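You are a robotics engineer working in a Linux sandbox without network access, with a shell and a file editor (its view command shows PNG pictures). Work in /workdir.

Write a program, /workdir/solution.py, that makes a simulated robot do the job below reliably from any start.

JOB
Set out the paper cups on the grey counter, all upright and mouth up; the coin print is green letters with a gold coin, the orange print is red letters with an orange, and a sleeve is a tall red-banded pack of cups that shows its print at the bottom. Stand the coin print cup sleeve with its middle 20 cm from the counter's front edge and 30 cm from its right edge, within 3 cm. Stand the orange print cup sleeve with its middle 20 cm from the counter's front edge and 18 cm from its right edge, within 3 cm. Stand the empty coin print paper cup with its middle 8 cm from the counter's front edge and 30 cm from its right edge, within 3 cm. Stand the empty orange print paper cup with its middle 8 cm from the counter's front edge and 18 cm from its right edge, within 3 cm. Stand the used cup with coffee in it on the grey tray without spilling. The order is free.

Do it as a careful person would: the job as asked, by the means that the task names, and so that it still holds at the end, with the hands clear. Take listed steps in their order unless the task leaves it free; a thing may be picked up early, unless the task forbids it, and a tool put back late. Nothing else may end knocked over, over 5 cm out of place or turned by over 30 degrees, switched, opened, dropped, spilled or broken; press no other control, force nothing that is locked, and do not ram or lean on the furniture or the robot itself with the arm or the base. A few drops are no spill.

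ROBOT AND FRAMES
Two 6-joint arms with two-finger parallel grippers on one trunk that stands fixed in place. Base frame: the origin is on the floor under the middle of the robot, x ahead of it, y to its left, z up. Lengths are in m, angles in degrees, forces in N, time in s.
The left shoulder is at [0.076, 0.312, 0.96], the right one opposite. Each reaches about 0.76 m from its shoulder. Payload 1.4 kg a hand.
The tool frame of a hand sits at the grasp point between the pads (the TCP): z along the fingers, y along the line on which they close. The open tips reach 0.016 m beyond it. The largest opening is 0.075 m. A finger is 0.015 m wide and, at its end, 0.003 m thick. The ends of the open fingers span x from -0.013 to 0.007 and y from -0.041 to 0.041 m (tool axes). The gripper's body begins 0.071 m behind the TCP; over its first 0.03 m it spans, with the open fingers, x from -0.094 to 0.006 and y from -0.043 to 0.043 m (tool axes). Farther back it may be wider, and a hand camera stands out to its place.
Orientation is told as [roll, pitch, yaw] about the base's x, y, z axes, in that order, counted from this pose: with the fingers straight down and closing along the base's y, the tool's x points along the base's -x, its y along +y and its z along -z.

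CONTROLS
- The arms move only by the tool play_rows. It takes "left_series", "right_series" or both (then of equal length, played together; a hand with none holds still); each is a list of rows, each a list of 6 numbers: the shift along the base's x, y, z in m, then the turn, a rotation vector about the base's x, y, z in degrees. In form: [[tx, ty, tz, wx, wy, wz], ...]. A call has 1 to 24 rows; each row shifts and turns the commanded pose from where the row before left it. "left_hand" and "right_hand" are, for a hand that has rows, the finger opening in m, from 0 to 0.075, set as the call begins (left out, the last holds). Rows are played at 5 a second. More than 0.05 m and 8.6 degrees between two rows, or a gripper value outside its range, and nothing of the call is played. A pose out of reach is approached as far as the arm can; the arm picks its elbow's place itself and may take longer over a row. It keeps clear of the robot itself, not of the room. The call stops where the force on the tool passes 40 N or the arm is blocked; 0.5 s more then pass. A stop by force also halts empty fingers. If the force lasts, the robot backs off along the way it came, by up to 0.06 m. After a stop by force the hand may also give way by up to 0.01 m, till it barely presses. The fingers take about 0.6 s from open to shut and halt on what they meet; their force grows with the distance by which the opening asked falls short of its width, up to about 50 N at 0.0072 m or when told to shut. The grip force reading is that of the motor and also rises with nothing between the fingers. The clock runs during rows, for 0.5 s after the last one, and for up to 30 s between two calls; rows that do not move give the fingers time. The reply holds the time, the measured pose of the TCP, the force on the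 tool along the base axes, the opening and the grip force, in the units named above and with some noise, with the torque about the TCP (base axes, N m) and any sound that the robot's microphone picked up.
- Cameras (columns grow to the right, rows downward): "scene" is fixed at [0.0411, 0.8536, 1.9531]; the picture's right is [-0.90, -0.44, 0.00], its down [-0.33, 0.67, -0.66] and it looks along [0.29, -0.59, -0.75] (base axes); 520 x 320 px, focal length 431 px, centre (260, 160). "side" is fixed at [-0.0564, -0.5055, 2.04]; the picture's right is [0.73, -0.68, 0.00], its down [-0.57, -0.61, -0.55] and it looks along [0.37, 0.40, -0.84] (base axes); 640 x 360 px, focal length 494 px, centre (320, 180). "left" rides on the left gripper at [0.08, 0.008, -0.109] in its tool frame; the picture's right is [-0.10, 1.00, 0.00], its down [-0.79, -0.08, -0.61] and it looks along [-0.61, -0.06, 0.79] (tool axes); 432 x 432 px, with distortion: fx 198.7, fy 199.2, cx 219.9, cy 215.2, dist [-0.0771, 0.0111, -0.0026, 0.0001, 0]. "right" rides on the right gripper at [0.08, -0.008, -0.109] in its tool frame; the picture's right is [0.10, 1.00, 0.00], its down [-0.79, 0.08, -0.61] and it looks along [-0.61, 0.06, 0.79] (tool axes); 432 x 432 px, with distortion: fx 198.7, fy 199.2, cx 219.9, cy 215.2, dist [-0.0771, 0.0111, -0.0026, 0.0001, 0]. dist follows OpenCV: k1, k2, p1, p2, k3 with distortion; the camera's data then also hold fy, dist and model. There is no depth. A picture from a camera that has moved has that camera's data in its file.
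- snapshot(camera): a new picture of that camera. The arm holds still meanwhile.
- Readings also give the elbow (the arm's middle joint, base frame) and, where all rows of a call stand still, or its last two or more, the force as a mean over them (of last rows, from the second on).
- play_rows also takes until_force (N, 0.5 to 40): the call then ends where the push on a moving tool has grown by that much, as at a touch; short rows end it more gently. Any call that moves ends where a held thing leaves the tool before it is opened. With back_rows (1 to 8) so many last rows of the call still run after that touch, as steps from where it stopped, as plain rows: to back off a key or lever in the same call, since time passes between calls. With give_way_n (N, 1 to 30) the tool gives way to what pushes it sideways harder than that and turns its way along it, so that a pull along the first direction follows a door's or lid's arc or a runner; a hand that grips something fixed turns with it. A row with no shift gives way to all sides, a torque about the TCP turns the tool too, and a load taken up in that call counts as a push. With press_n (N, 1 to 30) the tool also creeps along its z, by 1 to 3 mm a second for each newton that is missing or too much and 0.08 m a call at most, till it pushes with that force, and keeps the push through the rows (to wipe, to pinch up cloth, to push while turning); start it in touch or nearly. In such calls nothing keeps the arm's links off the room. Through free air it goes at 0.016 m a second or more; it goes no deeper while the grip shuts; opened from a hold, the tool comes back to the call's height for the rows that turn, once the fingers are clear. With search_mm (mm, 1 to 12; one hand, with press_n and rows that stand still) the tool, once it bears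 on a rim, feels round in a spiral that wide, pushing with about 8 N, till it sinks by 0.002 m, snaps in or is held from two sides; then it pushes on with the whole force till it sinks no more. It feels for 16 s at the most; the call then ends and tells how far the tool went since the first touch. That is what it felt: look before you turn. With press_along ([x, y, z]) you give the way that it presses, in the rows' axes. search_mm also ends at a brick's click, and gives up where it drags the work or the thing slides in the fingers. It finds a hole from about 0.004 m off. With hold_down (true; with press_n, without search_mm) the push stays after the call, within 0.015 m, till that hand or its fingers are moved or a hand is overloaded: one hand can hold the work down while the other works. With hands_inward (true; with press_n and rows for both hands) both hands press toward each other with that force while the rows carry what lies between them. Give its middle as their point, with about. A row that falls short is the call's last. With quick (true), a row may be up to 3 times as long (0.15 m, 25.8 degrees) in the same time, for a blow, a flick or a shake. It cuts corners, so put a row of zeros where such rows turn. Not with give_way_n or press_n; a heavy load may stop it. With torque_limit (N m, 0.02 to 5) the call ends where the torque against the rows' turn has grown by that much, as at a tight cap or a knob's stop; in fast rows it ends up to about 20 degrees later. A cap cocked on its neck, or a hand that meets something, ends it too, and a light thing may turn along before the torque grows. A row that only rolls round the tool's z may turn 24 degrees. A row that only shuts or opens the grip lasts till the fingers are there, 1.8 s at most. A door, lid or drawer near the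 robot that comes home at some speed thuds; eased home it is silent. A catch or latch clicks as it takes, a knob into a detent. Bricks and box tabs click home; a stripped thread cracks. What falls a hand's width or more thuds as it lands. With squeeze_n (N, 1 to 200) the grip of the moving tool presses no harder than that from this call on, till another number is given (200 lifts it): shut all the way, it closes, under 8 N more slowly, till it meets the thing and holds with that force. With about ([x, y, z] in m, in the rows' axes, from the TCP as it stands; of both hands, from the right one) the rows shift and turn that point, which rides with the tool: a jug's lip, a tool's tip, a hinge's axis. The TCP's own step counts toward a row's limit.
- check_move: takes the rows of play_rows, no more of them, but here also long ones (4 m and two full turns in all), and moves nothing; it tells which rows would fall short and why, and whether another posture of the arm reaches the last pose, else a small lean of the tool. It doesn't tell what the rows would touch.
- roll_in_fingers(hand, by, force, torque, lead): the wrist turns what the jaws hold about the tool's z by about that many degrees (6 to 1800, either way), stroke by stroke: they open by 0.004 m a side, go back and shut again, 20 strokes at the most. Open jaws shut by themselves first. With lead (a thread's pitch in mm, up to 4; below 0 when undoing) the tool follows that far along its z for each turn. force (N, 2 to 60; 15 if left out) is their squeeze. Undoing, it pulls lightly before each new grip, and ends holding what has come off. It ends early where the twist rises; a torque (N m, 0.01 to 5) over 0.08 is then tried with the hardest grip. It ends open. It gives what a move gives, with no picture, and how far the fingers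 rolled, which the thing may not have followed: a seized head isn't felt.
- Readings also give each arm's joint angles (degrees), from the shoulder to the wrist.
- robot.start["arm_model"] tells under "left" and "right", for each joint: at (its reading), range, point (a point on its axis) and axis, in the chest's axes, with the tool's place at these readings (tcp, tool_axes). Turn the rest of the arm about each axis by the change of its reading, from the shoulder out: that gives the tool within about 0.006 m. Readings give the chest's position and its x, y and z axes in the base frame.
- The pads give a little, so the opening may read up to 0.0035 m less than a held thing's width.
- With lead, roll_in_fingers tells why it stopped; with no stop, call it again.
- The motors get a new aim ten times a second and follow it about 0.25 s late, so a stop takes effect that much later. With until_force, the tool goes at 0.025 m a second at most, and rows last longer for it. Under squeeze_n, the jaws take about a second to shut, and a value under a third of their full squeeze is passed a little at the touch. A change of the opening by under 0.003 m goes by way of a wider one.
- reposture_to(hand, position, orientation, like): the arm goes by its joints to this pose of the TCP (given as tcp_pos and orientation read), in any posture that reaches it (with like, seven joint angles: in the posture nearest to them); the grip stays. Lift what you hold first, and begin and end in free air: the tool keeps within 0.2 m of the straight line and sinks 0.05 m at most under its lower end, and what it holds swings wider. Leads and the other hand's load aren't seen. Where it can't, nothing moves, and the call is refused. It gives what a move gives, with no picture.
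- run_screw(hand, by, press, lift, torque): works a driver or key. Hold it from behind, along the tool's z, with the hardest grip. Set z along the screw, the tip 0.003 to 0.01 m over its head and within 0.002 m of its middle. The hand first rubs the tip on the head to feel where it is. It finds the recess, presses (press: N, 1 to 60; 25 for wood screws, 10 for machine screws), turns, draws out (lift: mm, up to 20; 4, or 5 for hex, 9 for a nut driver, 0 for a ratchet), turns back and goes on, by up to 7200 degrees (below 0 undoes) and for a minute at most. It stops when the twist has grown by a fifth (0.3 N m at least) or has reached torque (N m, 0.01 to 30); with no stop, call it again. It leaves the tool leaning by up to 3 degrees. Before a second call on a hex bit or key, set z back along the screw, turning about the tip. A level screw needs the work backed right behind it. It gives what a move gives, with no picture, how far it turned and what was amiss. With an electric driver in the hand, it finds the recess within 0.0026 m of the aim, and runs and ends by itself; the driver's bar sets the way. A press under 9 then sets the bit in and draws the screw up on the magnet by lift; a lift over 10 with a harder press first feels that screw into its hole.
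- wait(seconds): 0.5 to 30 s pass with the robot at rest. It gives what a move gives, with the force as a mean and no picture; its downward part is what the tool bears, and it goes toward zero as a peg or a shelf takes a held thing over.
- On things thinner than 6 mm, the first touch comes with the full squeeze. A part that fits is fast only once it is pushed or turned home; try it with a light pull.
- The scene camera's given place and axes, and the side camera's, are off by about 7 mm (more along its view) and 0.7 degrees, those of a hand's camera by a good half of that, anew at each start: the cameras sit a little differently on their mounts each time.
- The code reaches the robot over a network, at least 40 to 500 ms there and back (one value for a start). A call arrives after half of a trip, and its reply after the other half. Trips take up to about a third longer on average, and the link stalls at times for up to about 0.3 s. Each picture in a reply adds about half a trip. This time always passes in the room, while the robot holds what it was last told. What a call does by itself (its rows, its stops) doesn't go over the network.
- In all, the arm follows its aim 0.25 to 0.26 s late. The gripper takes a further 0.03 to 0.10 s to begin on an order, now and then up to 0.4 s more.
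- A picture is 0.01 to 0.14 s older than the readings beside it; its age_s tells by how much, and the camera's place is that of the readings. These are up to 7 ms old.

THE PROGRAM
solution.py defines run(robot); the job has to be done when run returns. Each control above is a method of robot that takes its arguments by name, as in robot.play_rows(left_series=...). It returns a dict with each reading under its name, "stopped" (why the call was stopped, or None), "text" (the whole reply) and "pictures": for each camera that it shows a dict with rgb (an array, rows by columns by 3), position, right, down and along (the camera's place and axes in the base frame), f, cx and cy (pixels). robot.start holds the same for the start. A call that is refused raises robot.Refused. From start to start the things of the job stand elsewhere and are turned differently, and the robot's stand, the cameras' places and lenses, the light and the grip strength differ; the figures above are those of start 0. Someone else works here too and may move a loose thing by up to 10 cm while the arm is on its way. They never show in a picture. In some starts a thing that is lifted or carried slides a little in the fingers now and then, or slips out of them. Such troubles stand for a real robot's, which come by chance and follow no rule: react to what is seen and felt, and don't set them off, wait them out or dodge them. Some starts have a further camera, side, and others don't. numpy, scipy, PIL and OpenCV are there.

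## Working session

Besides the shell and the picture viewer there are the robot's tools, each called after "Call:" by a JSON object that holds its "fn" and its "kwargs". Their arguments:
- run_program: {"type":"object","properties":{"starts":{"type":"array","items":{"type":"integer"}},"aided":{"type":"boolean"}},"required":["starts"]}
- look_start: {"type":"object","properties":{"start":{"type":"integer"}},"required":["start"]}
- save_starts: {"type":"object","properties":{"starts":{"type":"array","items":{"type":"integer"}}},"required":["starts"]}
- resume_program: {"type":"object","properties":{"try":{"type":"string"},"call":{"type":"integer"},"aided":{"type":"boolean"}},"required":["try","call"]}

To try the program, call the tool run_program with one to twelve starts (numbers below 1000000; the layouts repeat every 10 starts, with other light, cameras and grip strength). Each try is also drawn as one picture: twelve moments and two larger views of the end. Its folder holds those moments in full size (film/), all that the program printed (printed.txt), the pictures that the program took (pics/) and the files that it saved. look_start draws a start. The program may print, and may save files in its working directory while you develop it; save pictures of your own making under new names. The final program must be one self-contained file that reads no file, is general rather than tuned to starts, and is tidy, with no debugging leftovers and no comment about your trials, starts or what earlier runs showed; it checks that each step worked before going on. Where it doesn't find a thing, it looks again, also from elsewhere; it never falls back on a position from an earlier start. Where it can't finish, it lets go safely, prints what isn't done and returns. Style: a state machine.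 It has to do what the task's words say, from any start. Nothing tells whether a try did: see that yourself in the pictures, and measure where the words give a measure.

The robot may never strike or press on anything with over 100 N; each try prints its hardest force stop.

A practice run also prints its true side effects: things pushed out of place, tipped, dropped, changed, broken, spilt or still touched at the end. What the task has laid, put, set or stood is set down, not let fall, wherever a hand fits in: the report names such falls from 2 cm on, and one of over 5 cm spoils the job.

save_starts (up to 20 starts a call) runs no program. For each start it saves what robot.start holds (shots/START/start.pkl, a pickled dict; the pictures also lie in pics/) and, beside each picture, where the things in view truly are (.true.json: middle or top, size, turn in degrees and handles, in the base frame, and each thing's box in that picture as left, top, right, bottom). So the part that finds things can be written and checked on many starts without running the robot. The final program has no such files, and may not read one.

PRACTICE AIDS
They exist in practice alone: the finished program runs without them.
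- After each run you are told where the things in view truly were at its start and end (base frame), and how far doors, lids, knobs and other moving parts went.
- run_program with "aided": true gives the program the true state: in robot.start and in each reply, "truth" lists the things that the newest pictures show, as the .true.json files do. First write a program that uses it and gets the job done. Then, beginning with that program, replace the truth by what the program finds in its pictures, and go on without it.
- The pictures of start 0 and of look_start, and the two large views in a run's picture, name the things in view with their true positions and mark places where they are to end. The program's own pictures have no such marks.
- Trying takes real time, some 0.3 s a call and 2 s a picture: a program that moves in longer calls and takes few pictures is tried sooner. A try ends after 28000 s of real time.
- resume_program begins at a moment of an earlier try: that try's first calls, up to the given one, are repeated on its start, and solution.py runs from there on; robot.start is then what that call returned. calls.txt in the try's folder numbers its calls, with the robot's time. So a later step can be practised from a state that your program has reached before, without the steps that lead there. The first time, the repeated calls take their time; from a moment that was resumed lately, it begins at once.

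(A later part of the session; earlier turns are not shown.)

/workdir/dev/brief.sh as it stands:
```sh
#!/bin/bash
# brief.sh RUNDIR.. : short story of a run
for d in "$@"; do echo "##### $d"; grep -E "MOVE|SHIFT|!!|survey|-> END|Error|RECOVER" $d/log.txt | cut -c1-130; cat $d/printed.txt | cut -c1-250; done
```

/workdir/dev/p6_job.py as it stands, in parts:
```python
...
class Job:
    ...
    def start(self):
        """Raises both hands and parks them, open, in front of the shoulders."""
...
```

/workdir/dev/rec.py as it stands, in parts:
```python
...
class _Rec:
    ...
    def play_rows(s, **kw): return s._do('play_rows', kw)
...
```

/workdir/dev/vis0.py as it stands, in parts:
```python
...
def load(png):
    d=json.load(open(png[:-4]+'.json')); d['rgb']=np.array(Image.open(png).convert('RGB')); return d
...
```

Call:
{"fn": "run_program", "kwargs": {"starts": [27,28,24,25,30,31,32,33,35,36,37,39], "aided": true}}

```text
start 27: the program ran to its end; ended at 442 s after 276 calls; force stops 0; side effects: none; picture: runs/015_start27/film.png
truly, at the start (base frame, m): orange print paper cup middle [0.604, -0.02, 0.939], turned -90.0 degrees; tray top [0.61, 0.221, 0.904], turned 180.0 degrees; orange print paper cup middle [0.686, -0.166, 0.939], turned -103.0 degrees; service counter top [0.43, 0.34, 0.9], turned -90.0 degrees; coin print paper cup middle [0.452, -0.018, 0.939], turned 77.0 degrees; coin print cup sleeve middle [0.705, -0.063, 1.002], turned 15.0 degrees; orange print cup sleeve middle [0.658, -0.3, 1.005], turned -148.0 degrees; microfibre cloth middle [0.46, 0.569, 0.903], its own corners [[0.295, 0.739, 0.903], [0.293, 0.415, 0.904], [0.616, 0.407, 0.903], [0.618, 0.729, 0.905]], 100% lying open
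truly, at the end (base frame, m): orange print paper cup middle [0.514, 0.177, 0.943], turned -82.0 degrees; tray top [0.61, 0.221, 0.904], turned 180.0 degrees; orange print paper cup middle [0.379, -0.25, 0.939], turned -83.0 degrees; service counter top [0.43, 0.34, 0.9], turned -90.0 degrees; coin print paper cup middle [0.381, -0.131, 0.939], turned 77.0 degrees; coin print cup sleeve middle [0.501, -0.126, 1.002], turned 85.0 degrees; orange print cup sleeve middle [0.501, -0.251, 1.005], turned -133.0 degrees; microfibre cloth middle [0.46, 0.569, 0.903], its own corners [[0.295, 0.739, 0.903], [0.293, 0.415, 0.904], [0.616, 0.407, 0.903], [0.618, 0.729, 0.905]], 100% lying open
truly, parts that move: right stock cupboard door turns from 0 (shut) to 108 (open) degrees: 0 at the start, 0 to 0 on the way, 0 at the end; light switch rocker turns from -7 (shut) to 7 (open) degrees: 7 at the start, 7 to 7 on the way, 7 at the end
All five things stand in their places.

start 28: the program ran to its end; ended at 424 s after 257 calls; force stops 0; side effects: none; picture: runs/015_start28/film.png
truly, at the start (base frame, m): orange print paper cup middle [0.551, -0.011, 0.939], turned 81.0 degrees; tray top [0.523, 0.257, 0.904], turned 3.0 degrees; orange print paper cup middle [0.635, -0.159, 0.939], turned 59.0 degrees; service counter top [0.48, 0.39, 0.9], turned -90.0 degrees; coin print paper cup middle [0.448, -0.01, 0.939], turned 101.0 degrees; coin print cup sleeve middle [0.675, -0.031, 1.002], turned 48.0 degrees; orange print cup sleeve middle [0.607, -0.303, 1.005], turned -96.0 degrees; microfibre cloth middle [0.51, 0.619, 0.903], its own corners [[0.345, 0.789, 0.903], [0.343, 0.465, 0.904], [0.666, 0.457, 0.903], [0.668, 0.779, 0.905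]], 100% lying open; sorting tray middle [0.523, 0.257, 0.911], turned 3.0 degrees; right stock cupboard door middle [0.394, -0.134, 0.51], turned to 0.0 degrees (shut 0.0, open 108.0); ink pad middle [0.76, -0.301, 0.908], turned -90.0 degrees
truly, at the end (base frame, m): orange print paper cup middle [0.53, 0.206, 0.943], turned 81.0 degrees; tray top [0.523, 0.257, 0.904], turned 3.0 degrees; orange print paper cup middle [0.429, -0.197, 0.939], turned 82.0 degrees; service counter top [0.48, 0.39, 0.9], turned -90.0 degrees; coin print paper cup middle [0.435, -0.078, 0.939], turned 101.0 degrees; coin print cup sleeve middle [0.548, -0.078, 1.002], turned 77.0 degrees; orange print cup sleeve middle [0.552, -0.2, 1.005], turned -58.0 degrees; sorting tray middle [0.523, 0.257, 0.911], turned 3.0 degrees
truly, parts that move: right stock cupboard door turns from 0 (shut) to 108 (open) degrees: 0 at the start, 0 to 0 on the way, 0 at the end; light switch rocker turns from -7 (shut) to 7 (open) degrees: 7 at the start, 7 to 7 on the way, 7 at the end
All five things stand in their places.

start 24: the simulator could not run this start; take another

start 25: the program ran to its end; ended at 435 s after 233 calls; force stops 0; side effects: none; picture: runs/015_start25/film.png
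truly, at the start (base frame, m): orange print paper cup middle [0.596, -0.02, 0.939], turned -90.0 degrees; tray top [0.656, 0.21, 0.904], turned 0.0 degrees; orange print paper cup middle [0.669, -0.197, 0.939], turned 119.0 degrees; service counter top [0.43, 0.34, 0.9], turned -90.0 degrees; coin print paper cup middle [0.486, -0.024, 0.939], turned -165.0 degrees; coin print cup sleeve middle [0.709, -0.06, 1.002], turned 17.0 degrees; orange print cup sleeve middle [0.65, -0.303, 1.005], turned 1.0 degrees; microfibre cloth middle [0.46, 0.569, 0.903], its own corners [[0.295, 0.739, 0.903], [0.293, 0.415, 0.904], [0.616, 0.407, 0.903], [0.618, 0.729, 0.905]], 100% lying open
truly, at the end (base frame, m): orange print paper cup middle [0.564, 0.174, 0.943], turned -81.0 degrees; tray top [0.656, 0.21, 0.904], turned 0.0 degrees; orange print paper cup middle [0.382, -0.25, 0.939], turned 157.0 degrees; service counter top [0.43, 0.34, 0.9], turned -90.0 degrees; coin print paper cup middle [0.375, -0.132, 0.939], turned -165.0 degrees; coin print cup sleeve middle [0.499, -0.123, 1.002], turned 69.0 degrees; orange print cup sleeve middle [0.498, -0.248, 1.005], turned 16.0 degrees; microfibre cloth middle [0.46, 0.569, 0.903], its own corners [[0.295, 0.739, 0.903], [0.293, 0.415, 0.904], [0.616, 0.407, 0.903], [0.618, 0.729, 0.905]], 100% lying open
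truly, parts that move: right stock cupboard door turns from 0 (shut) to 108 (open) degrees: 0 at the start, 0 to 0 on the way, 0 at the end; light switch rocker turns from -7 (shut) to 7 (open) degrees: 7 at the start, 7 to 7 on the way, 7 at the end
All five things stand in their places.

start 30: the program ran to its end; ended at 416 s after 230 calls; force stops 0; side effects: none; picture: runs/015_start30/film.png
truly, at the start (base frame, m): orange print paper cup middle [0.53, 0.036, 0.939], turned -141.0 degrees; tray top [0.544, 0.326, 0.904], turned 177.0 degrees; orange print paper cup middle [0.63, -0.131, 0.939], turned 176.0 degrees; service counter top [0.48, 0.44, 0.9], turned -90.0 degrees; coin print paper cup middle [0.394, 0.054, 0.939], turned 0.0 degrees; coin print cup sleeve middle [0.658, -0.005, 1.002], turned -82.0 degrees; orange print cup sleeve middle [0.597, -0.25, 1.005], turned -107.0 degrees; sorting tray middle [0.544, 0.326, 0.911], turned 177.0 degrees; microfibre cloth middle [0.51, 0.669, 0.903], its own corners [[0.345, 0.839, 0.903], [0.343, 0.515, 0.904], [0.666, 0.507, 0.903], [0.668, 0.829, 0.905]], 100% lying open; right stock cupboard door middle [0.394, -0.084, 0.51], turned to 0.0 degrees (shut 0.0, open 108.0); ink pad middle [0.76, -0.254, 0.908], turned -90.0 degrees
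truly, at the end (base frame, m): orange print paper cup middle [0.547, 0.272, 0.943], turned -119.0 degrees; tray top [0.544, 0.326, 0.904], turned 177.0 degrees; orange print paper cup middle [0.43, -0.147, 0.939], turned 167.0 degrees; service counter top [0.48, 0.44, 0.9], turned -90.0 degrees; coin print paper cup middle [0.429, -0.03, 0.939], turned -1.0 degrees; coin print cup sleeve middle [0.553, -0.03, 1.002], turned -45.0 degrees; orange print cup sleeve middle [0.552, -0.148, 1.005], turned -85.0 degrees; sorting tray middle [0.544, 0.326, 0.911], turned 177.0 degrees
truly, parts that move: right stock cupboard door turns from 0 (shut) to 108 (open) degrees: 0 at the start, 0 to 0 on the way, 0 at the end; light switch rocker turns from -7 (shut) to 7 (open) degrees: 7 at the start, 7 to 7 on the way, 7 at the end
All five things stand in their places.

start 31: the simulator could not run this start; take another

start 32: the simulator could not run this start; take another

start 33: the program ran to its end; ended at 486 s after 290 calls; force stops 0; side effects: none; picture: runs/015_start33/film.png
truly, at the start (base frame, m): orange print paper cup middle [0.561, 0.013, 0.939], turned -156.0 degrees; tray top [0.677, 0.27, 0.904], turned -176.0 degrees; orange print paper cup middle [0.673, -0.105, 0.939], turned 96.0 degrees; service counter top [0.48, 0.39, 0.9], turned -90.0 degrees; coin print paper cup middle [0.448, 0.008, 0.939], turned 82.0 degrees; coin print cup sleeve middle [0.699, -0.01, 1.002], turned -90.0 degrees; orange print cup sleeve middle [0.647, -0.248, 1.005], turned -105.0 degrees; sorting tray middle [0.677, 0.27, 0.911], turned -176.0 degrees; microfibre cloth middle [0.51, 0.619, 0.903], its own corners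 [[0.345, 0.789, 0.903], [0.343, 0.465, 0.904], [0.666, 0.457, 0.903], [0.668, 0.779, 0.905]], 100% lying open; left stock cupboard door middle [0.394, 0.314, 0.51], turned to 0.0 degrees (shut 0.0, open 108.0); right stock cupboard door middle [0.394, -0.134, 0.51], turned to 0.0 degrees (shut 0.0, open 108.0)
truly, at the end (base frame, m): orange print paper cup middle [0.585, 0.22, 0.943], turned -141.0 degrees; tray top [0.677, 0.27, 0.904], turned -176.0 degrees; orange print paper cup middle [0.432, -0.2, 0.939], turned 117.0 degrees; service counter top [0.48, 0.39, 0.9], turned -90.0 degrees; coin print paper cup middle [0.433, -0.079, 0.939], turned 83.0 degrees; coin print cup sleeve middle [0.55, -0.083, 1.002], turned -47.0 degrees; orange print cup sleeve middle [0.549, -0.198, 1.005], turned -93.0 degrees
truly, parts that move: left stock cupboard door turns from 0 (shut) to 108 (open) degrees: 0 at the start, 0 to 0 on the way, 0 at the end; right stock cupboard door turns from 0 (shut) to 108 (open) degrees: 0 at the start, 0 to 0 on the way, 0 at the end; light switch rocker turns from -7 (shut) to 7 (open) degrees: 7 at the start, 7 to 7 on the way, 7 at the end
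All five things stand in their places.

start 35: the program ran to its end; ended at 463 s after 234 calls; force stops 0; side effects: none; picture: runs/015_start35/film.png
truly, at the start (base frame, m): 
truly, at the end (base frame, m): orange print paper cup middle [0.566, 0.175, 0.943], turned -83.0 degrees; tray top [0.656, 0.21, 0.904], turned 0.0 degrees; orange print paper cup middle [0.379, -0.25, 0.939], turned 149.0 degrees; service counter top [0.43, 0.34, 0.9], turned -90.0 degrees; coin print paper cup middle [0.378, -0.127, 0.939], turned -165.0 degrees; coin print cup sleeve middle [0.5, -0.124, 1.002], turned 73.0 degrees; orange print cup sleeve middle [0.497, -0.249, 1.005], turned 15.0 degrees; microfibre cloth middle [0.46, 0.569, 0.903], its own corners [[0.295, 0.739, 0.903], [0.293, 0.415, 0.904], [0.616, 0.407, 0.903], [0.618, 0.729, 0.905]], 100% lying open
truly, parts that move: right stock cupboard door turns from 0 (shut) to 108 (open) degrees: 0 at the start, 0 to 0 on the way, 0 at the end; light switch rocker turns from -7 (shut) to 7 (open) degrees: 7 at the start, 7 to 7 on the way, 7 at the end
All five things stand in their places.

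start 36: the simulator could not run this start; take another

start 37: the program ran to its end; ended at 388 s after 235 calls; force stops 0; side effects: none; picture: runs/015_start37/film.png
truly, at the start (base frame, m): 
truly, at the end (base frame, m): orange print paper cup middle [0.515, 0.176, 0.943], turned -83.0 degrees; tray top [0.61, 0.221, 0.904], turned 180.0 degrees; orange print paper cup middle [0.378, -0.248, 0.939], turned -82.0 degrees; service counter top [0.43, 0.34, 0.9], turned -90.0 degrees; coin print paper cup middle [0.381, -0.132, 0.939], turned 77.0 degrees; coin print cup sleeve middle [0.5, -0.129, 1.002], turned 59.0 degrees; orange print cup sleeve middle [0.501, -0.248, 1.005], turned -134.0 degrees; microfibre cloth middle [0.46, 0.569, 0.903], its own corners [[0.295, 0.739, 0.903], [0.293, 0.415, 0.904], [0.616, 0.407, 0.903], [0.618, 0.729, 0.905]], 100% lying open
truly, parts that move: right stock cupboard door turns from 0 (shut) to 108 (open) degrees: 0 at the start, 0 to 0 on the way, 0 at the end; light switch rocker turns from -7 (shut) to 7 (open) degrees: 7 at the start, 7 to 7 on the way, 7 at the end
All five things stand in their places.

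start 39: the program ran to its end; ended at 495 s after 312 calls; force stops 0; side effects: sleeve is still touched; picture: runs/015_start39/film.png
truly, at the start (base frame, m): orange print paper cup middle [0.586, 0.02, 0.939], turned -140.0 degrees; tray top [0.568, 0.264, 0.904], turned -175.0 degrees; orange print paper cup middle [0.66, -0.11, 0.939], turned 108.0 degrees; service counter top [0.48, 0.39, 0.9], turned -90.0 degrees; coin print paper cup middle [0.435, 0.01, 0.939], turned 142.0 degrees; coin print cup sleeve middle [0.703, -0.01, 1.002], turned -90.0 degrees; orange print cup sleeve middle [0.635, -0.26, 1.005], turned 171.0 degrees; microfibre cloth middle [0.51, 0.619, 0.903], its own corners [[0.345, 0.789, 0.903], [0.343, 0.465, 0.904], [0.666, 0.457, 0.903], [0.668, 0.779, 0.905]], 100% lying open; sorting tray middle [0.568, 0.264, 0.911], turned -175.0 degrees; right stock cupboard door middle [0.394, -0.134, 0.51], turned to 0.0 degrees (shut 0.0, open 108.0)
truly, at the end (base frame, m): orange print paper cup middle [0.533, 0.21, 0.943], turned -178.0 degrees; tray top [0.568, 0.264, 0.904], turned -175.0 degrees; orange print paper cup middle [0.431, -0.198, 0.939], turned 130.0 degrees; service counter top [0.48, 0.39, 0.9], turned -90.0 degrees; coin print paper cup middle [0.431, -0.081, 0.939], turned 143.0 degrees; coin print cup sleeve middle [0.554, -0.078, 1.002], turned -48.0 degrees; orange print cup sleeve middle [0.246, -0.314, 1.164], turned 114.0 degrees; sorting tray middle [0.568, 0.264, 0.911], turned -175.0 degrees
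truly, parts that move: right stock cupboard door turns from 0 (shut) to 108 (open) degrees: 0 at the start, 0 to 0 on the way, 0 at the end; light switch rocker turns from -7 (shut) to 7 (open) degrees: 7 at the start, 7 to 7 on the way, 7 at the end
RELEASE was cut short: the fingers did not open
RELEASE was cut short: the fingers did not open
RELEASE was cut short: the fingers did not open
RELEASE was cut short: the fingers did not open
RELEASE was cut short: the fingers did not open
Not done: I could not make out two upright sleeves and three upright cups.
```

```bash
cd /workdir; ls runs | grep 015; dev/brief.sh runs/015_start39; grep -n -A75 "MOVE orange sleeve" runs/015_start39/log.txt | cut -c1-180 | grep -v "scene stray" | tail -62
```

```text
015_start24
015_start25
015_start27
015_start28
015_start30
015_start31
015_start32
015_start33
015_start35
015_start36
015_start37
015_start39
##### runs/015_start39
   survey None 7 ['0.77 0.78 0.83 0.80 0.79 0.87', '0.76 0.70 0.84 0.70 0.74', '0.75 0.73 0.81 0.79 0.68 0.87', '0.73 0.72 0.79 0.
   MOVE coin cup right dip 45 head [67.5 67.5] to [ 0.427 -0.084] n 6 cost 1.6
   MOVE used cup left dip 45 head [ -7.5 -45. ] to [0.53 0.21] n 13 cost 7.3
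   MOVE orange cup right dip 32 head [22.5 45. ] to [ 0.428 -0.202] n 16 cost 10.3
   MOVE coin sleeve right dip 13 head [30. 75.] to [ 0.548 -0.083] n 11 cost 37.4
   MOVE orange sleeve right dip 13 head [52.5 67.5] to [ 0.548 -0.203] n 6 cost 32.5
   SHIFT inf
   SHIFT inf
   survey two upright sleeves and three upright cups 7 ['0.78 0.81 0.86 0.81 0.87', '0.74 0.85 0.75 0.86', '0.73 0.79 0.73 0.71 0.
   survey two upright sleeves and three upright cups 12 ['0.78 0.81 0.81 0.85 0.87', '0.74 0.75 0.85 0.86', '0.73 0.70 0.80 0.74 0
   survey two upright sleeves and three upright cups 7 ['0.77 0.81 0.81 0.87', '0.74 0.84 0.78 0.84', '0.71 0.78 0.80 0.80 0.55', 
   survey two upright sleeves and three upright cups 12 ['0.78 0.80 0.83 0.87', '0.74 0.78 0.84 0.86', '0.71 0.80 0.79 0.80 0.55',
   survey two upright sleeves and three upright cups 7 ['0.78 0.82 0.81 0.87', '0.74 0.85 0.76 0.87', '0.67 0.82 0.74 0.73 0.50', 
   survey two upright sleeves and three upright cups 12 ['0.79 0.81 0.82 0.87', '0.74 0.76 0.85 0.87', '0.69 0.73 0.82 0.75 0.50',
== -> END t=483.3 call 312 real 3285
RELEASE was cut short: the fingers did not open
RELEASE was cut short: the fingers did not open
RELEASE was cut short: the fingers did not open
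RELEASE was cut short: the fingers did not open
RELEASE was cut short: the fingers did not open
Not done: I could not make out two upright sleeves and three upright cups.
340-      target err [-1.7 -3.5] z -0.0 tilt 0 miss [-72.1   2.5  92. ]
341-      leg off [ 0.2  0.7 -0.3] w 0.075
342-   line r off [ 0.6  0.3 -0.4] [0.3 0.  0.3] lead [-0.  -0.2 -0.   0.1 -0.  -0.1] w 0.075 F [-0.6, -0.9, 2.5]
343-== -> APPROACH t=294.4 call 200 real 2765
344-   look #107 right stray [1.8 0.  1.7] [ 0.5  0.2 -0.3] os:0.90/0.77 cs:0.81/0.69 cc:0.29/0.73 uc:0.31/0.59 counter:0.19/0.86
346-      target err [-1.9 -3.6] z -0.0 tilt 0 miss [-59.8  -1.5  11.9]
347-   line r off [-1.7  0.4 -0.1] [-0.1  0.1 -0.1] lead [ 0.  -0.  -0.2 -0.   0.  -0. ] w 0.075 F [-0.3, 0.1, 2.1]
348-   look #109 right stray [ 1.3 -0.1  1.5] [ 0.4  0.1 -0.3] os:0.76/0.76 cs:0.74/0.71 cc:0.23/0.71 counter:0.16/0.83
350-      target err [-2.4 -3.6] z -0.0 tilt 0 miss [-41.7   0.3  -0.2]
351-   line r off [ 0.9 -1.5  1.3] [0.  0.1 0. ] lead [ 0.  -0.2  0.4 -0.5  0.  -0.1] w 0.075 F [-3.1, -0.6, 0.2]
352-   line r off [ 0.3 -0.2  0.4] [ 0.  -0.4  0.2] lead [ 0.1 -0.2  0.3 -0.2 -0.1 -0.1] w 0.075 F [-2.4, -0.1, 0.1]
353-   line r off [-1.   0.3 -1.7] [-0.2 -0.1 -0.2] lead [ 0.1 -0.1 -0.2  0.1  0.   0. ] w 0.075 F [-8.9, 0.4, 0.2]
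354-      weak/shifted orange sleeve q 0.88 sight 0.86 [0. 0.]
355-   look #111 right stray [1.3 0.5 1. ] [ 0.3  0.2 -0.2] os:0.53/0.69 cs:0.74/0.67
357-      target err [-2.  -3.7] z -0.0 tilt 0 miss [-1.5  0.3 -2.2]
358-== -> GRASP t=304.1 call 210 real 2791
359-== -> LIFT t=307.6 call 211 real 2795
360-   width 0.0729 16.1
361-   line r off [-0.2 -1.2 -1.6] [ 0.1  0.1 -0.2] lead [ 0.1 -0.5 -0.2 -0.2  0.2 -0.1] w 0.0729 F [4.0, -0.7, -1.7]
362-   look #113 right stray [1.  1.6 0.3] [ 0.4  0.2 -0.2] cs:0.82/0.71
364-      target err [-2.8 -4. ] z 15.0 tilt 0 miss 
365-   held: moved by [ 0.   0.  -0.5] foot z 15.3 clear 0.73
366-== -> CARRY t=310.4 call 215 real 2805
367-      leg off [-1.3 -0.6 -2. ] w 0.0729
368-   look #115 right stray [ 1.1  0.5 -0.1] [ 0.4  0.4 -0.2] cs:0.44/0.69 cc:0.37/0.77 uc:0.44/0.69 oc:0.16/0.70
370-      target err [-4.9 -2.6] z 16.0 tilt 1 miss 
371-   held: moved by [0.7 1.  0. ] foot z 15.5 clear 0.75
372-== -> CARRY t=313.3 call 218 real 2813
373-      leg off [ 0.5 -0.2  0. ] w 0.0729
374-   look #117 right stray [ 0.7 -0.2  0.8] [ 0.3  0.2 -0.4] cc:0.44/0.69 uc:0.45/0.71 oc:0.32/0.77
376-      target err [-3.2 -3.3] z 20.0 tilt 0 miss 
377-   held: moved by [2.  3.5 0.8] foot z 19.7 clear 0.66
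378-== -> SET_DOWN t=316.7 call 221 real 2823
379-   line r off [-1.5  2.4 -4.7] [-0.1  0.8 -0.1] lead [ 0.1 -0.3 -1.  -0.2  0.7 -0.4] w 0.0729 F [-2.8, 1.2, 1.1]
380-   line r off [ 0.8 -1.1  2.9] [-0.2 -0.4  0. ] lead [ 0.1 -0.3 -0.7 -0.4  0.8 -0.3] w 0.0729 F [-0.3, -0.3, 0.7]
381-== -> RELEASE t=320.8 call 223 real 2831
382-   width 0.0729 16.1
383-   line r off [ 0.2 -0.8 -2.2] [ 0.   0.6 -0.1] lead [ 0.1 -0.4  0.1 -0.1  0.1 -0. ] w 0.0729 F [-0.5, 1.6, -2.1]
384-   line r off [-0.  -0.9 -4.9] [-0.4  0.8 -0.7] lead [-0.  -0.5 -0.2  0.3  0.7 -0.5] w 0.0729 F [0.2, 1.5, -2.3]
385-   line r off [-0.2  0.8 -1.5] [-0.4  0.5 -0.4] lead [-0.1 -0.3 -0.5  0.6  1.1 -0.8] w 0.0729 F [-7.3, 5.8, -2.8]
386-      weak/shifted orange sleeve q -0.39 sight 1.56 [ 0.  -1.5]
387-   look #119 right stray [1.3 1.  2.1] [ 0.1  0.  -0.3] os:0.84/0.26 cs:0.21/0.30 uc:0.58/0.61 oc:0.94/0.77
389-   SHIFT inf
390-      target err [-10.9 -12.9] z 20.0 tilt 0 miss [-44.7 -15.3   9.9]
391-== -> RETREAT t=337.6 call 233 real 2870
392-== -> PLAN t=343.8 call 234 real 2881
393-      weak/shifted orange sleeve q -0.74 sight 2.11 [ 3. -3.]
394-   look #121 left stray [ 0.1 -0.5  0.2] [-0.2 -0.3  0. ] os:0.41/0.04 cs:1.00/0.73 cc:0.58/0.85 uc:1.00/0.76 counter:0.10/0.87
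395-   look #122 right stray [0.2 0.5 1.1] [ 0.2 -0.5  0.2] os:0.75/0.07 cs:0.83/0.71 cc:1.00/0.80 uc:0.48/0.73 oc:1.00/0.72 counter:0.94/0.53
397-   SHIFT inf
398-== -> SURVEY t=343.8 call 237 real 2887
399-   discover [(True, array([ 0.551, -0.079])), (False, array([0.533, 0.212])), (False, array([ 0.427, -0.084]))]
400-   discover [(True, array([ 0.551, -0.079])), (False, array([0.533, 0.212])), (False, array([ 0.427, -0.084]))]
401-   discover [(True, array([ 0.552, -0.079])), (False, array([ 0.429, -0.082])), (False, array([ 0.428, -0.201])), (False, array([0.531, 0.21 ]))]
402-   survey two upright sleeves and three upright cups 7 ['0.78 0.81 0.86 0.81 0.87', '0.74 0.85 0.75 0.86', '0.73 0.79 0.73 0.71 0.54', '0.73 0.83 0.84 0.78 0.87', '0.76 0.77 0.
403-   discover [(True, array([ 0.552, -0.078])), (False, array([0.531, 0.212])), (False, array([ 0.429, -0.081])), (False, array([ 0.429, -0.201]))]
404-   survey two upright sleeves and three upright cups 12 ['0.78 0.81 0.81 0.85 0.87', '0.74 0.75 0.85 0.86', '0.73 0.70 0.80 0.74 0.54', '0.73 0.79 0.83 0.85 0.87', '0.75 0.85 0
405-== -> SURVEY t=387.6 call 262 real 3037
406-   discover [(True, array([ 0.551, -0.079])), (False, array([0.531, 0.212])), (False, array([ 0.428, -0.084]))]
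407-   discover [(True, array([ 0.551, -0.079])), (False, array([0.531, 0.212])), (False, array([ 0.429, -0.084]))]
408-   discover [(True, array([ 0.551, -0.079])), (False, array([ 0.429, -0.201])), (False, array([ 0.431, -0.083])), (False, array([0.531, 0.21 ]))]
409-   survey two upright sleeves and three upright cups 7 ['0.77 0.81 0.81 0.87', '0.74 0.84 0.78 0.84', '0.71 0.78 0.80 0.80 0.55', '0.73 0.84 0.81 0.80 0.87', '0.75 0.78 0.76 0.
```

View /workdir/runs/015_start39/film.png

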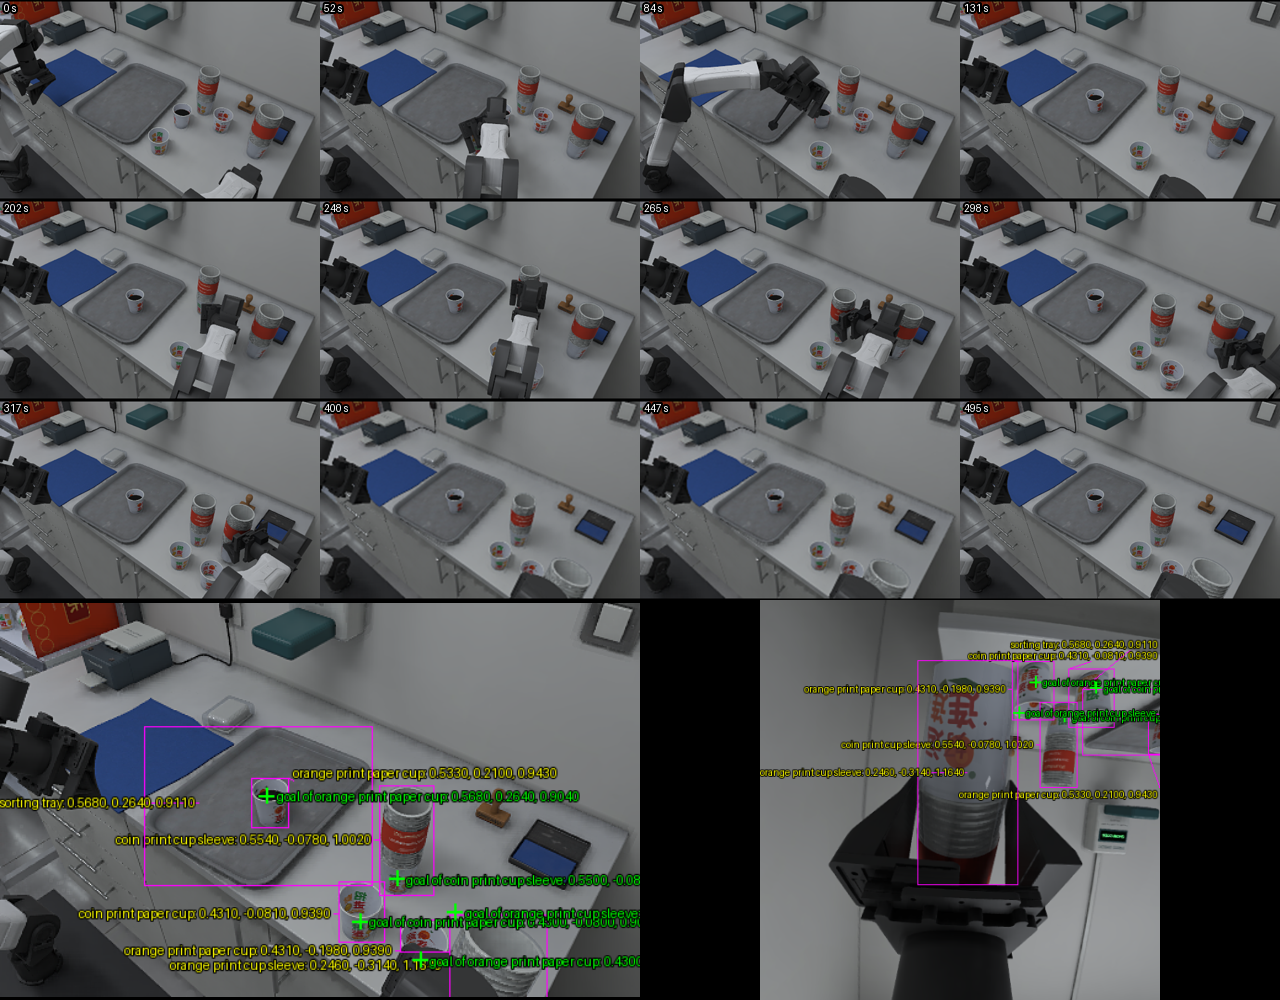

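```bash
cd /workdir; python3 - <<'EOF'
import pickle
st,calls=pickle.load(open('runs/015_start39/rec.pkl','rb'))
for i in (210,211,223,224,225,228,229,234):
    n,k,r=calls[i-1]; print(i,n,{a:b for a,b in k.items() if 'series' not in a},r.get('right_gripper_width'),r.get('right_grasp_force'),[l for l in r['text'].split('\n') if not l.startswith(('left_','right_','chest','time'))])
EOF
sed -n 221,226p runs/015_start39/calls.txt | cut -c1-250; for s in 24 31 32 36; do ls runs/015_start$s | tr '\n' ' '; tail -3 runs/015_start$s/log.txt | cut -c1-200; echo; done; for s in 25 27 28 30 33 35 37; do grep "END" runs/015_start$s/log.txt; done
```

```text
210 snapshot {'camera': 'scene'} None None ['taken']
211 play_rows {'right_hand': 0.045, 'squeeze_n': 20} 0.0729 16.1 ["right joints allow a turn about the tool's z of: [140.0, -90.0]"]
223 play_rows {} 0.0729 16.1 ["right joints allow a turn about the tool's z of: [160.0, -80.0]"]
224 play_rows {'right_hand': 0.075} 0.0729 16.2 ["right joints allow a turn about the tool's z of: [160.0, -80.0]"]
225 play_rows {'right_hand': 0.075} 0.0729 15.9 ["right joints allow a turn about the tool's z of: [160.0, -80.0]"]
228 play_rows {'right_hand': 0.075} 0.0729 15.3 ["right joints allow a turn about the tool's z of: [160.0, -80.0]"]
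229 play_rows {} 0.0729 16.5 ["right joints allow a turn about the tool's z of: [160.0, -70.0]"]
234 play_rows {} 0.0729 15.6 ["right joints allow a turn about the tool's z of: [150.0, -150.0]"]
221 317.3 s snapshot
222 319.2 s play_rows
223 320.8 s play_rows
224 323.0 s play_rows
225 325.1 s play_rows
226 327.3 s play_rows
log.txt pics printed.txt solution.py    look #50 left stray [-0.5  0.5  0.9] [-0.2 -0.8  0.1] os:1.00/0.74 cs:0.66/0.70 uc:1.00/0.76 oc:1.00/0.81
   look #51 right stray [-1.   1.   1.5] [ 0.5 -0.5 -0. ] os:1.00/0.79 cs:0.88/0.75 cc:1.00/0.80 uc:1.00/0.78 oc:1.00/0.71 counter:0.90/0.87
   look #52 scene stray [0. 0. 0.] [0. 0. 0.] os:0.97/0.75 cs:1.00/0.75 cc:1.00/0.82 uc:1.00/0.81 oc:1.00/0.78 counter:0.95/0.87

log.txt pics printed.txt solution.py    look #29 left stray [0.  0.2 0.4] [-0.1 -0.2 -0.1] os:0.14/0.77 cs:0.85/0.74 cc:1.00/0.80 uc:0.81/0.77 counter:0.11/0.40
   look #30 right stray [-0.8  0.9  0.9] [ 0.  -0.6  0.3] os:1.00/0.73 cs:1.00/0.70 cc:0.52/0.80 uc:1.00/0.77 oc:1.00/0.81 counter:0.94/0.87
   look #31 scene stray [0.  0.1 0. ] [ 0. -0.  0.] os:1.00/0.75 cs:1.00/0.75 cc:1.00/0.84 uc:1.00/0.82 oc:1.00/0.82 counter:0.88/0.87

log.txt pics printed.txt solution.py    held: moved by [-0.6  0.7 -0.3] foot z 37.3 clear 0.92
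== -> CARRY t=138.8 call 89 real 479
      leg off [ 0.4  0.3 -0.6] w 0.0581

log.txt pics printed.txt solution.py      used cup       [0.596 0.274] [0.29 0.41] [0.    0.298] 0.52 err [ 4.9 -5.7] z -0.5 tilt 0
     tray [0.61  0.52  0.035] counter [ 0.303 -0.133 -0.007] [array([ 0.1,  0.3, -0.4,  2.4, -0.7, -2.6]), array([ 0.4,  0.1, -0.7,  5.1, -1.7, -2.6])]
   MOVE orange sleeve right dip 20 head [60. 90.] to [0.505 0.045] n 11 cost 4.5

== -> END t=433.2 call 233 real 2988
== -> END t=440.3 call 276 real 3022
== -> END t=422.9 call 257 real 2950
== -> END t=414.0 call 230 real 3007
== -> END t=484.2 call 290 real 3055
== -> END t=459.9 call 234 real 3023
== -> END t=386.1 call 235 real 2944
```

```bash
cd /workdir; cp solution.py dev/last_015.py
cat > solution.py <<'EOF'
def run(robot):
    def g(w, **k):
        r = robot.play_rows(right_series=[[0.]*6]*7, right_hand=w, **k)
        print(w, k, '->', r['right_gripper_width'], r['right_grasp_force'], r.get('heard', ''), r['stopped'] or '')
        return r['right_gripper_width'] > 0.0742
    def regrip():
        print('-- regrip'); g(0.045, squeeze_n=20); return g(0.075)
    print(robot.start['right_gripper_width'], robot.start['right_grasp_force'])
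    g(0.075, squeeze_n=200) or g(0.075)
    regrip() or g(0.045, squeeze_n=20) or g(0.075)
    g(0.045, squeeze_n=26); g(0.075)
    for sq in (8, 12, 16):
        print('-- weak', sq); g(0.045, squeeze_n=sq)
        g(0.075) or g(0.075, squeeze_n=200) or g(0.072) or g(0.075) or g(0.045, squeeze_n=30) or g(0.075)
    for sq in (24, 28, 35):
        g(0.045, squeeze_n=sq); g(0.075)
EOF
```

```text
(no output)
```

Call:
{"fn": "resume_program", "kwargs": {"try": "runs/015_start39", "call": 223, "aided": true}}

```text
start 39: the program ran to its end; ended at 363 s after 20 calls; force stops 0; side effects: sleeve broken; picture: runs/016_start39/film.png
truly, at the start (base frame, m): orange print paper cup middle [0.586, 0.02, 0.939], turned -140.0 degrees; tray top [0.568, 0.264, 0.904], turned -175.0 degrees; orange print paper cup middle [0.66, -0.11, 0.939], turned 108.0 degrees; service counter top [0.48, 0.39, 0.9], turned -90.0 degrees; coin print paper cup middle [0.435, 0.01, 0.939], turned 142.0 degrees; coin print cup sleeve middle [0.703, -0.01, 1.002], turned -90.0 degrees; orange print cup sleeve middle [0.635, -0.26, 1.005], turned 171.0 degrees; microfibre cloth middle [0.51, 0.619, 0.903], its own corners [[0.345, 0.789, 0.903], [0.343, 0.465, 0.904], [0.666, 0.457, 0.903], [0.668, 0.779, 0.905]], 100% lying open; sorting tray middle [0.568, 0.264, 0.911], turned -175.0 degrees; right stock cupboard door middle [0.394, -0.134, 0.51], turned to 0.0 degrees (shut 0.0, open 108.0)
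truly, at the end (base frame, m): orange print paper cup middle [0.533, 0.21, 0.943], turned -178.0 degrees; tray top [0.568, 0.264, 0.904], turned -175.0 degrees; orange print paper cup middle [0.431, -0.198, 0.939], turned 130.0 degrees; service counter top [0.48, 0.39, 0.9], turned -90.0 degrees; coin print paper cup middle [0.431, -0.081, 0.939], turned 143.0 degrees; coin print cup sleeve middle [0.554, -0.078, 1.002], turned -48.0 degrees; orange print cup sleeve middle [0.548, -0.198, 1.005], turned -173.0 degrees; ink pad middle [0.803, -0.27, 0.908], turned -90.0 degrees; rubber stamp middle [0.823, -0.14, 0.939], turned -90.0 degrees; sorting tray middle [0.568, 0.264, 0.911], turned -175.0 degrees
truly, parts that move: right stock cupboard door turns from 0 (shut) to 108 (open) degrees: 0 at the start, 0 to 0 on the way, 0 at the end; light switch rocker turns from -7 (shut) to 7 (open) degrees: 7 at the start, 7 to 7 on the way, 7 at the end
0.073 16.1
0.075 {'squeeze_n': 200} -> 0.073 15.7  
0.075 {} -> 0.073 15.9  
-- regrip
0.045 {'squeeze_n': 20} -> 0.073 16.1  
0.075 {} -> 0.073 15.8  
0.045 {'squeeze_n': 20} -> 0.073 16.0  
0.075 {} -> 0.073 16.2  
0.045 {'squeeze_n': 26} -> 0.0687 22.3  
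0.075 {} -> 0.0748 0.1  
-- weak 8
0.045 {'squeeze_n': 8} -> 0.07 5.5  
0.075 {} -> 0.0748 0.2  
-- weak 12
0.045 {'squeeze_n': 12} -> 0.0692 11.3  
0.075 {} -> 0.0752 0.1  
-- weak 16
0.045 {'squeeze_n': 16} -> 0.0693 11.6  
0.075 {} -> 0.0751 0.0  
0.045 {'squeeze_n': 24} -> 0.0685 19.9  
0.075 {} -> 0.0751 0.0  
0.045 {'squeeze_n': 28} -> 0.0643 24.4 crack 
0.075 {} -> 0.0749 0.0  
0.045 {'squeeze_n': 35} -> 0.0586 30.8  
0.075 {} -> 0.0744 0.0
```

```bash
cd /workdir; ls; ls dev; wc -l dev/p*.py; cat dev/b.sh
```

```text
__pycache__
dev
pics
runs
shots
solution.py
start0
b.sh
base.py
brief.sh
bx.sh
calls.py
dry.py
e1.py
e2.py
final.py
good_012.py
kin.py
last_013.py
last_015.py
lib.py
mont.py
p0_head.py
p1_kin.py
p2_view.py
p3_world.py
p3b_find.py
p4_plan.py
p5_arms.py
p6_job.py
pic.py
rec.py
replay.py
show.py
sub.py
t_lag.py
t_mask.py
t_plan.py
t_survey0.py
v1.py
vis0.py
x1.py
x2.py
x3.py
x4.py
xlib.py
   33 dev/p0_head.py
   85 dev/p1_kin.py
  229 dev/p2_view.py
  392 dev/p3_world.py
  182 dev/p3b_find.py
  269 dev/p4_plan.py
   86 dev/p5_arms.py
  290 dev/p6_job.py
    4 dev/pic.py
 1570 total
#!/bin/bash
# b.sh [final]  -> builds solution.py (with the dev recorder unless 'final')
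cd /workdir/dev && cat p0_head.py p1_kin.py p2_view.py p3_world.py p3b_find.py p4_plan.py p5_arms.py p6_job.py > ../solution.py
[ "$1" = final ] || cat rec.py >> ../solution.py
python3 -m py_compile ../solution.py && wc -l ../solution.py
```

```bash
cd /workdir; cat dev/p0_head.py dev/p5_arms.py
```

```text
"""Sets out two cup sleeves and two paper cups on a counter and stands the used cup on the tray."""
import itertools
from dataclasses import dataclass, field
from enum import Enum
from functools import lru_cache

import cv2
import numpy as np
from scipy import ndimage
from scipy.spatial.transform import Rotation

COUNTER_Z = 0.9
UP = np.array([0.0, 0.0, 1.0])


def turn(vector):
    """Rotation matrix of a rotation vector in radians."""
    return Rotation.from_rotvec(vector).as_matrix()


def turn_of(matrix):
    """Rotation vector, in radians, of a rotation matrix."""
    return Rotation.from_matrix(matrix).as_rotvec()


def unit(v):
    return v / (np.linalg.norm(v, axis=-1, keepdims=True) + 1e-12)


def ramp(x, low, high):
    """0 at low, 1 at high, straight in between."""
    return np.clip((x - low) / (high - low), 0.0, 1.0)



# ---------------------------------------------------------------- moving the arms

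BACKLASH = np.radians([0.22, 0.22, 0.45, 0.42, 0.32, 0.23])   # by this much friction holds each joint behind its aim
STRETCHED_BACKLASH = np.radians([0, 0.72, 0.1, 0, 0, 0])      # and by this much more on a stretched arm
TAKE_UP, MOST_LEAD = np.radians(0.15), np.radians(2)
FAST, STEADY, SLOW, CREEP = 0.04, 0.018, 0.01, 0.005     # paces in m a row
TURN_PER_METRE = np.radians(190)
OPEN, SHUT = 0.075, 0.045


class Stopped(Exception):
    """A move was cut short."""


class Arms:
    """Moves the arms along joint paths, leading each joint by what friction and load hold it back."""

    def __init__(self, robot, world):
        self.robot, self.world, self.reply = robot, world, robot.start
        self.aim = self.readings()
        self.lead = {side: np.zeros(6) for side in SIDES}
        self.stray = {side: np.zeros(6) for side in SIDES}   # what each hand's last picture adds to the arm's model

    def joints(self, side):
        return inverse(self.world.shoulder[side], *read_pose(self.reply, side))

    def readings(self):
        return {side: self.joints(side) for side in SIDES}

    def width(self, side):
        return self.reply[side + "_gripper_width"]

    def pose(self, side):
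        tcp, axes = self.world.true_pose(side, self.joints(side))
        return tcp + self.stray[side][:3], turn(self.stray[side][3:]) @ axes

    def joints_for(self, side, tcp, axes):
        return self.world.joints_for(side, tcp - self.stray[side][:3], turn(-self.stray[side][3:]) @ axes)

    def play(self, side, rows, **options):
        for first in range(0, len(rows), 24):
            self.reply = self.robot.play_rows(**{side + "_series": rows[first:first + 24]}, **options)
            if self.reply["stopped"] or "out of reach" in self.reply["text"]:
                self.aim[side] = self.joints(side)
                raise Stopped(self.reply["stopped"] or "out of reach")

    def rest(self):
        self.reply = self.robot.wait(seconds=1.0)

    def set_fingers(self, side, width, **options):
        self.play(side, [[0.0] * 6] * 7, **{side + "_hand": width}, **options)

    def follow(self, side, path, pace):
        """Goes through these joint readings, starting and ending softly."""
        corners = np.vstack([self.joints(side), path])
        wanted = np.vstack([*np.linspace(corners[:-1], corners[1:], 25, endpoint=False, axis=1), corners[-1]])
        reach = np.linalg.norm(forward(0, wanted[1:])[0][:, :2], axis=1, keepdims=True)
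        backlashes = BACKLASH + ramp(reach, 0.27, 0.62) * STRETCHED_BACKLASH
        lag, aims = self.aim[side] - wanted[0], [self.aim[side]]
        for step, joints, backlash in zip(np.diff(wanted, axis=0), wanted[1:], backlashes):
            lag = lag + (self.lead[side] + backlash * np.sign(step) - lag) * (1 - np.exp(-np.abs(step) / TAKE_UP))
            aims.append(joints + lag)
        steps = self.rows(side, np.array(aims))
        lengths = np.maximum(np.linalg.norm(steps[:, :3], axis=1), np.radians(np.linalg.norm(steps[:, 3:], axis=1)) / TURN_PER_METRE)
        distance = np.concatenate([[0], np.cumsum(lengths + 1e-9)])
        time = np.linspace(0, 2 * np.pi, int(1.35 * distance[-1] / pace) + 2)
        marks = distance[-1] * (time - 0.4 * np.sin(time)) / (2 * np.pi)
        self.aim[side] = aims[-1]
        self.play(side, self.rows(side, np.transpose([np.interp(marks, distance, aim) for aim in np.transpose(aims)])).tolist())
        self.lead[side] = np.clip(self.lead[side] + 0.6 * (wanted[-1] - self.joints(side)), -MOST_LEAD, MOST_LEAD)

    def rows(self, side, aims):
        tcp, axes = forward(self.world.shoulder[side], aims)
        return np.hstack([np.diff(tcp, axis=0), np.degrees(turn_of(axes[1:] @ axes[:-1].transpose(0, 2, 1)))])

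    def line(self, side, tcp, axes, pace, within=np.inf):
        """Goes straight to a true pose, with a few more tries while the TCP misses it by more than `within`."""
        shares = np.linspace(0, 1, 5)[1:, None]
        for _ in range(4):
            start, turned = self.pose(side)
            poses = start + shares * (tcp - start), turn(shares * turn_of(axes @ turned.T)) @ turned
            self.follow(side, self.joints_for(side, *poses), pace)
            if np.linalg.norm(self.pose(side)[0] - tcp) < within:
                return
```

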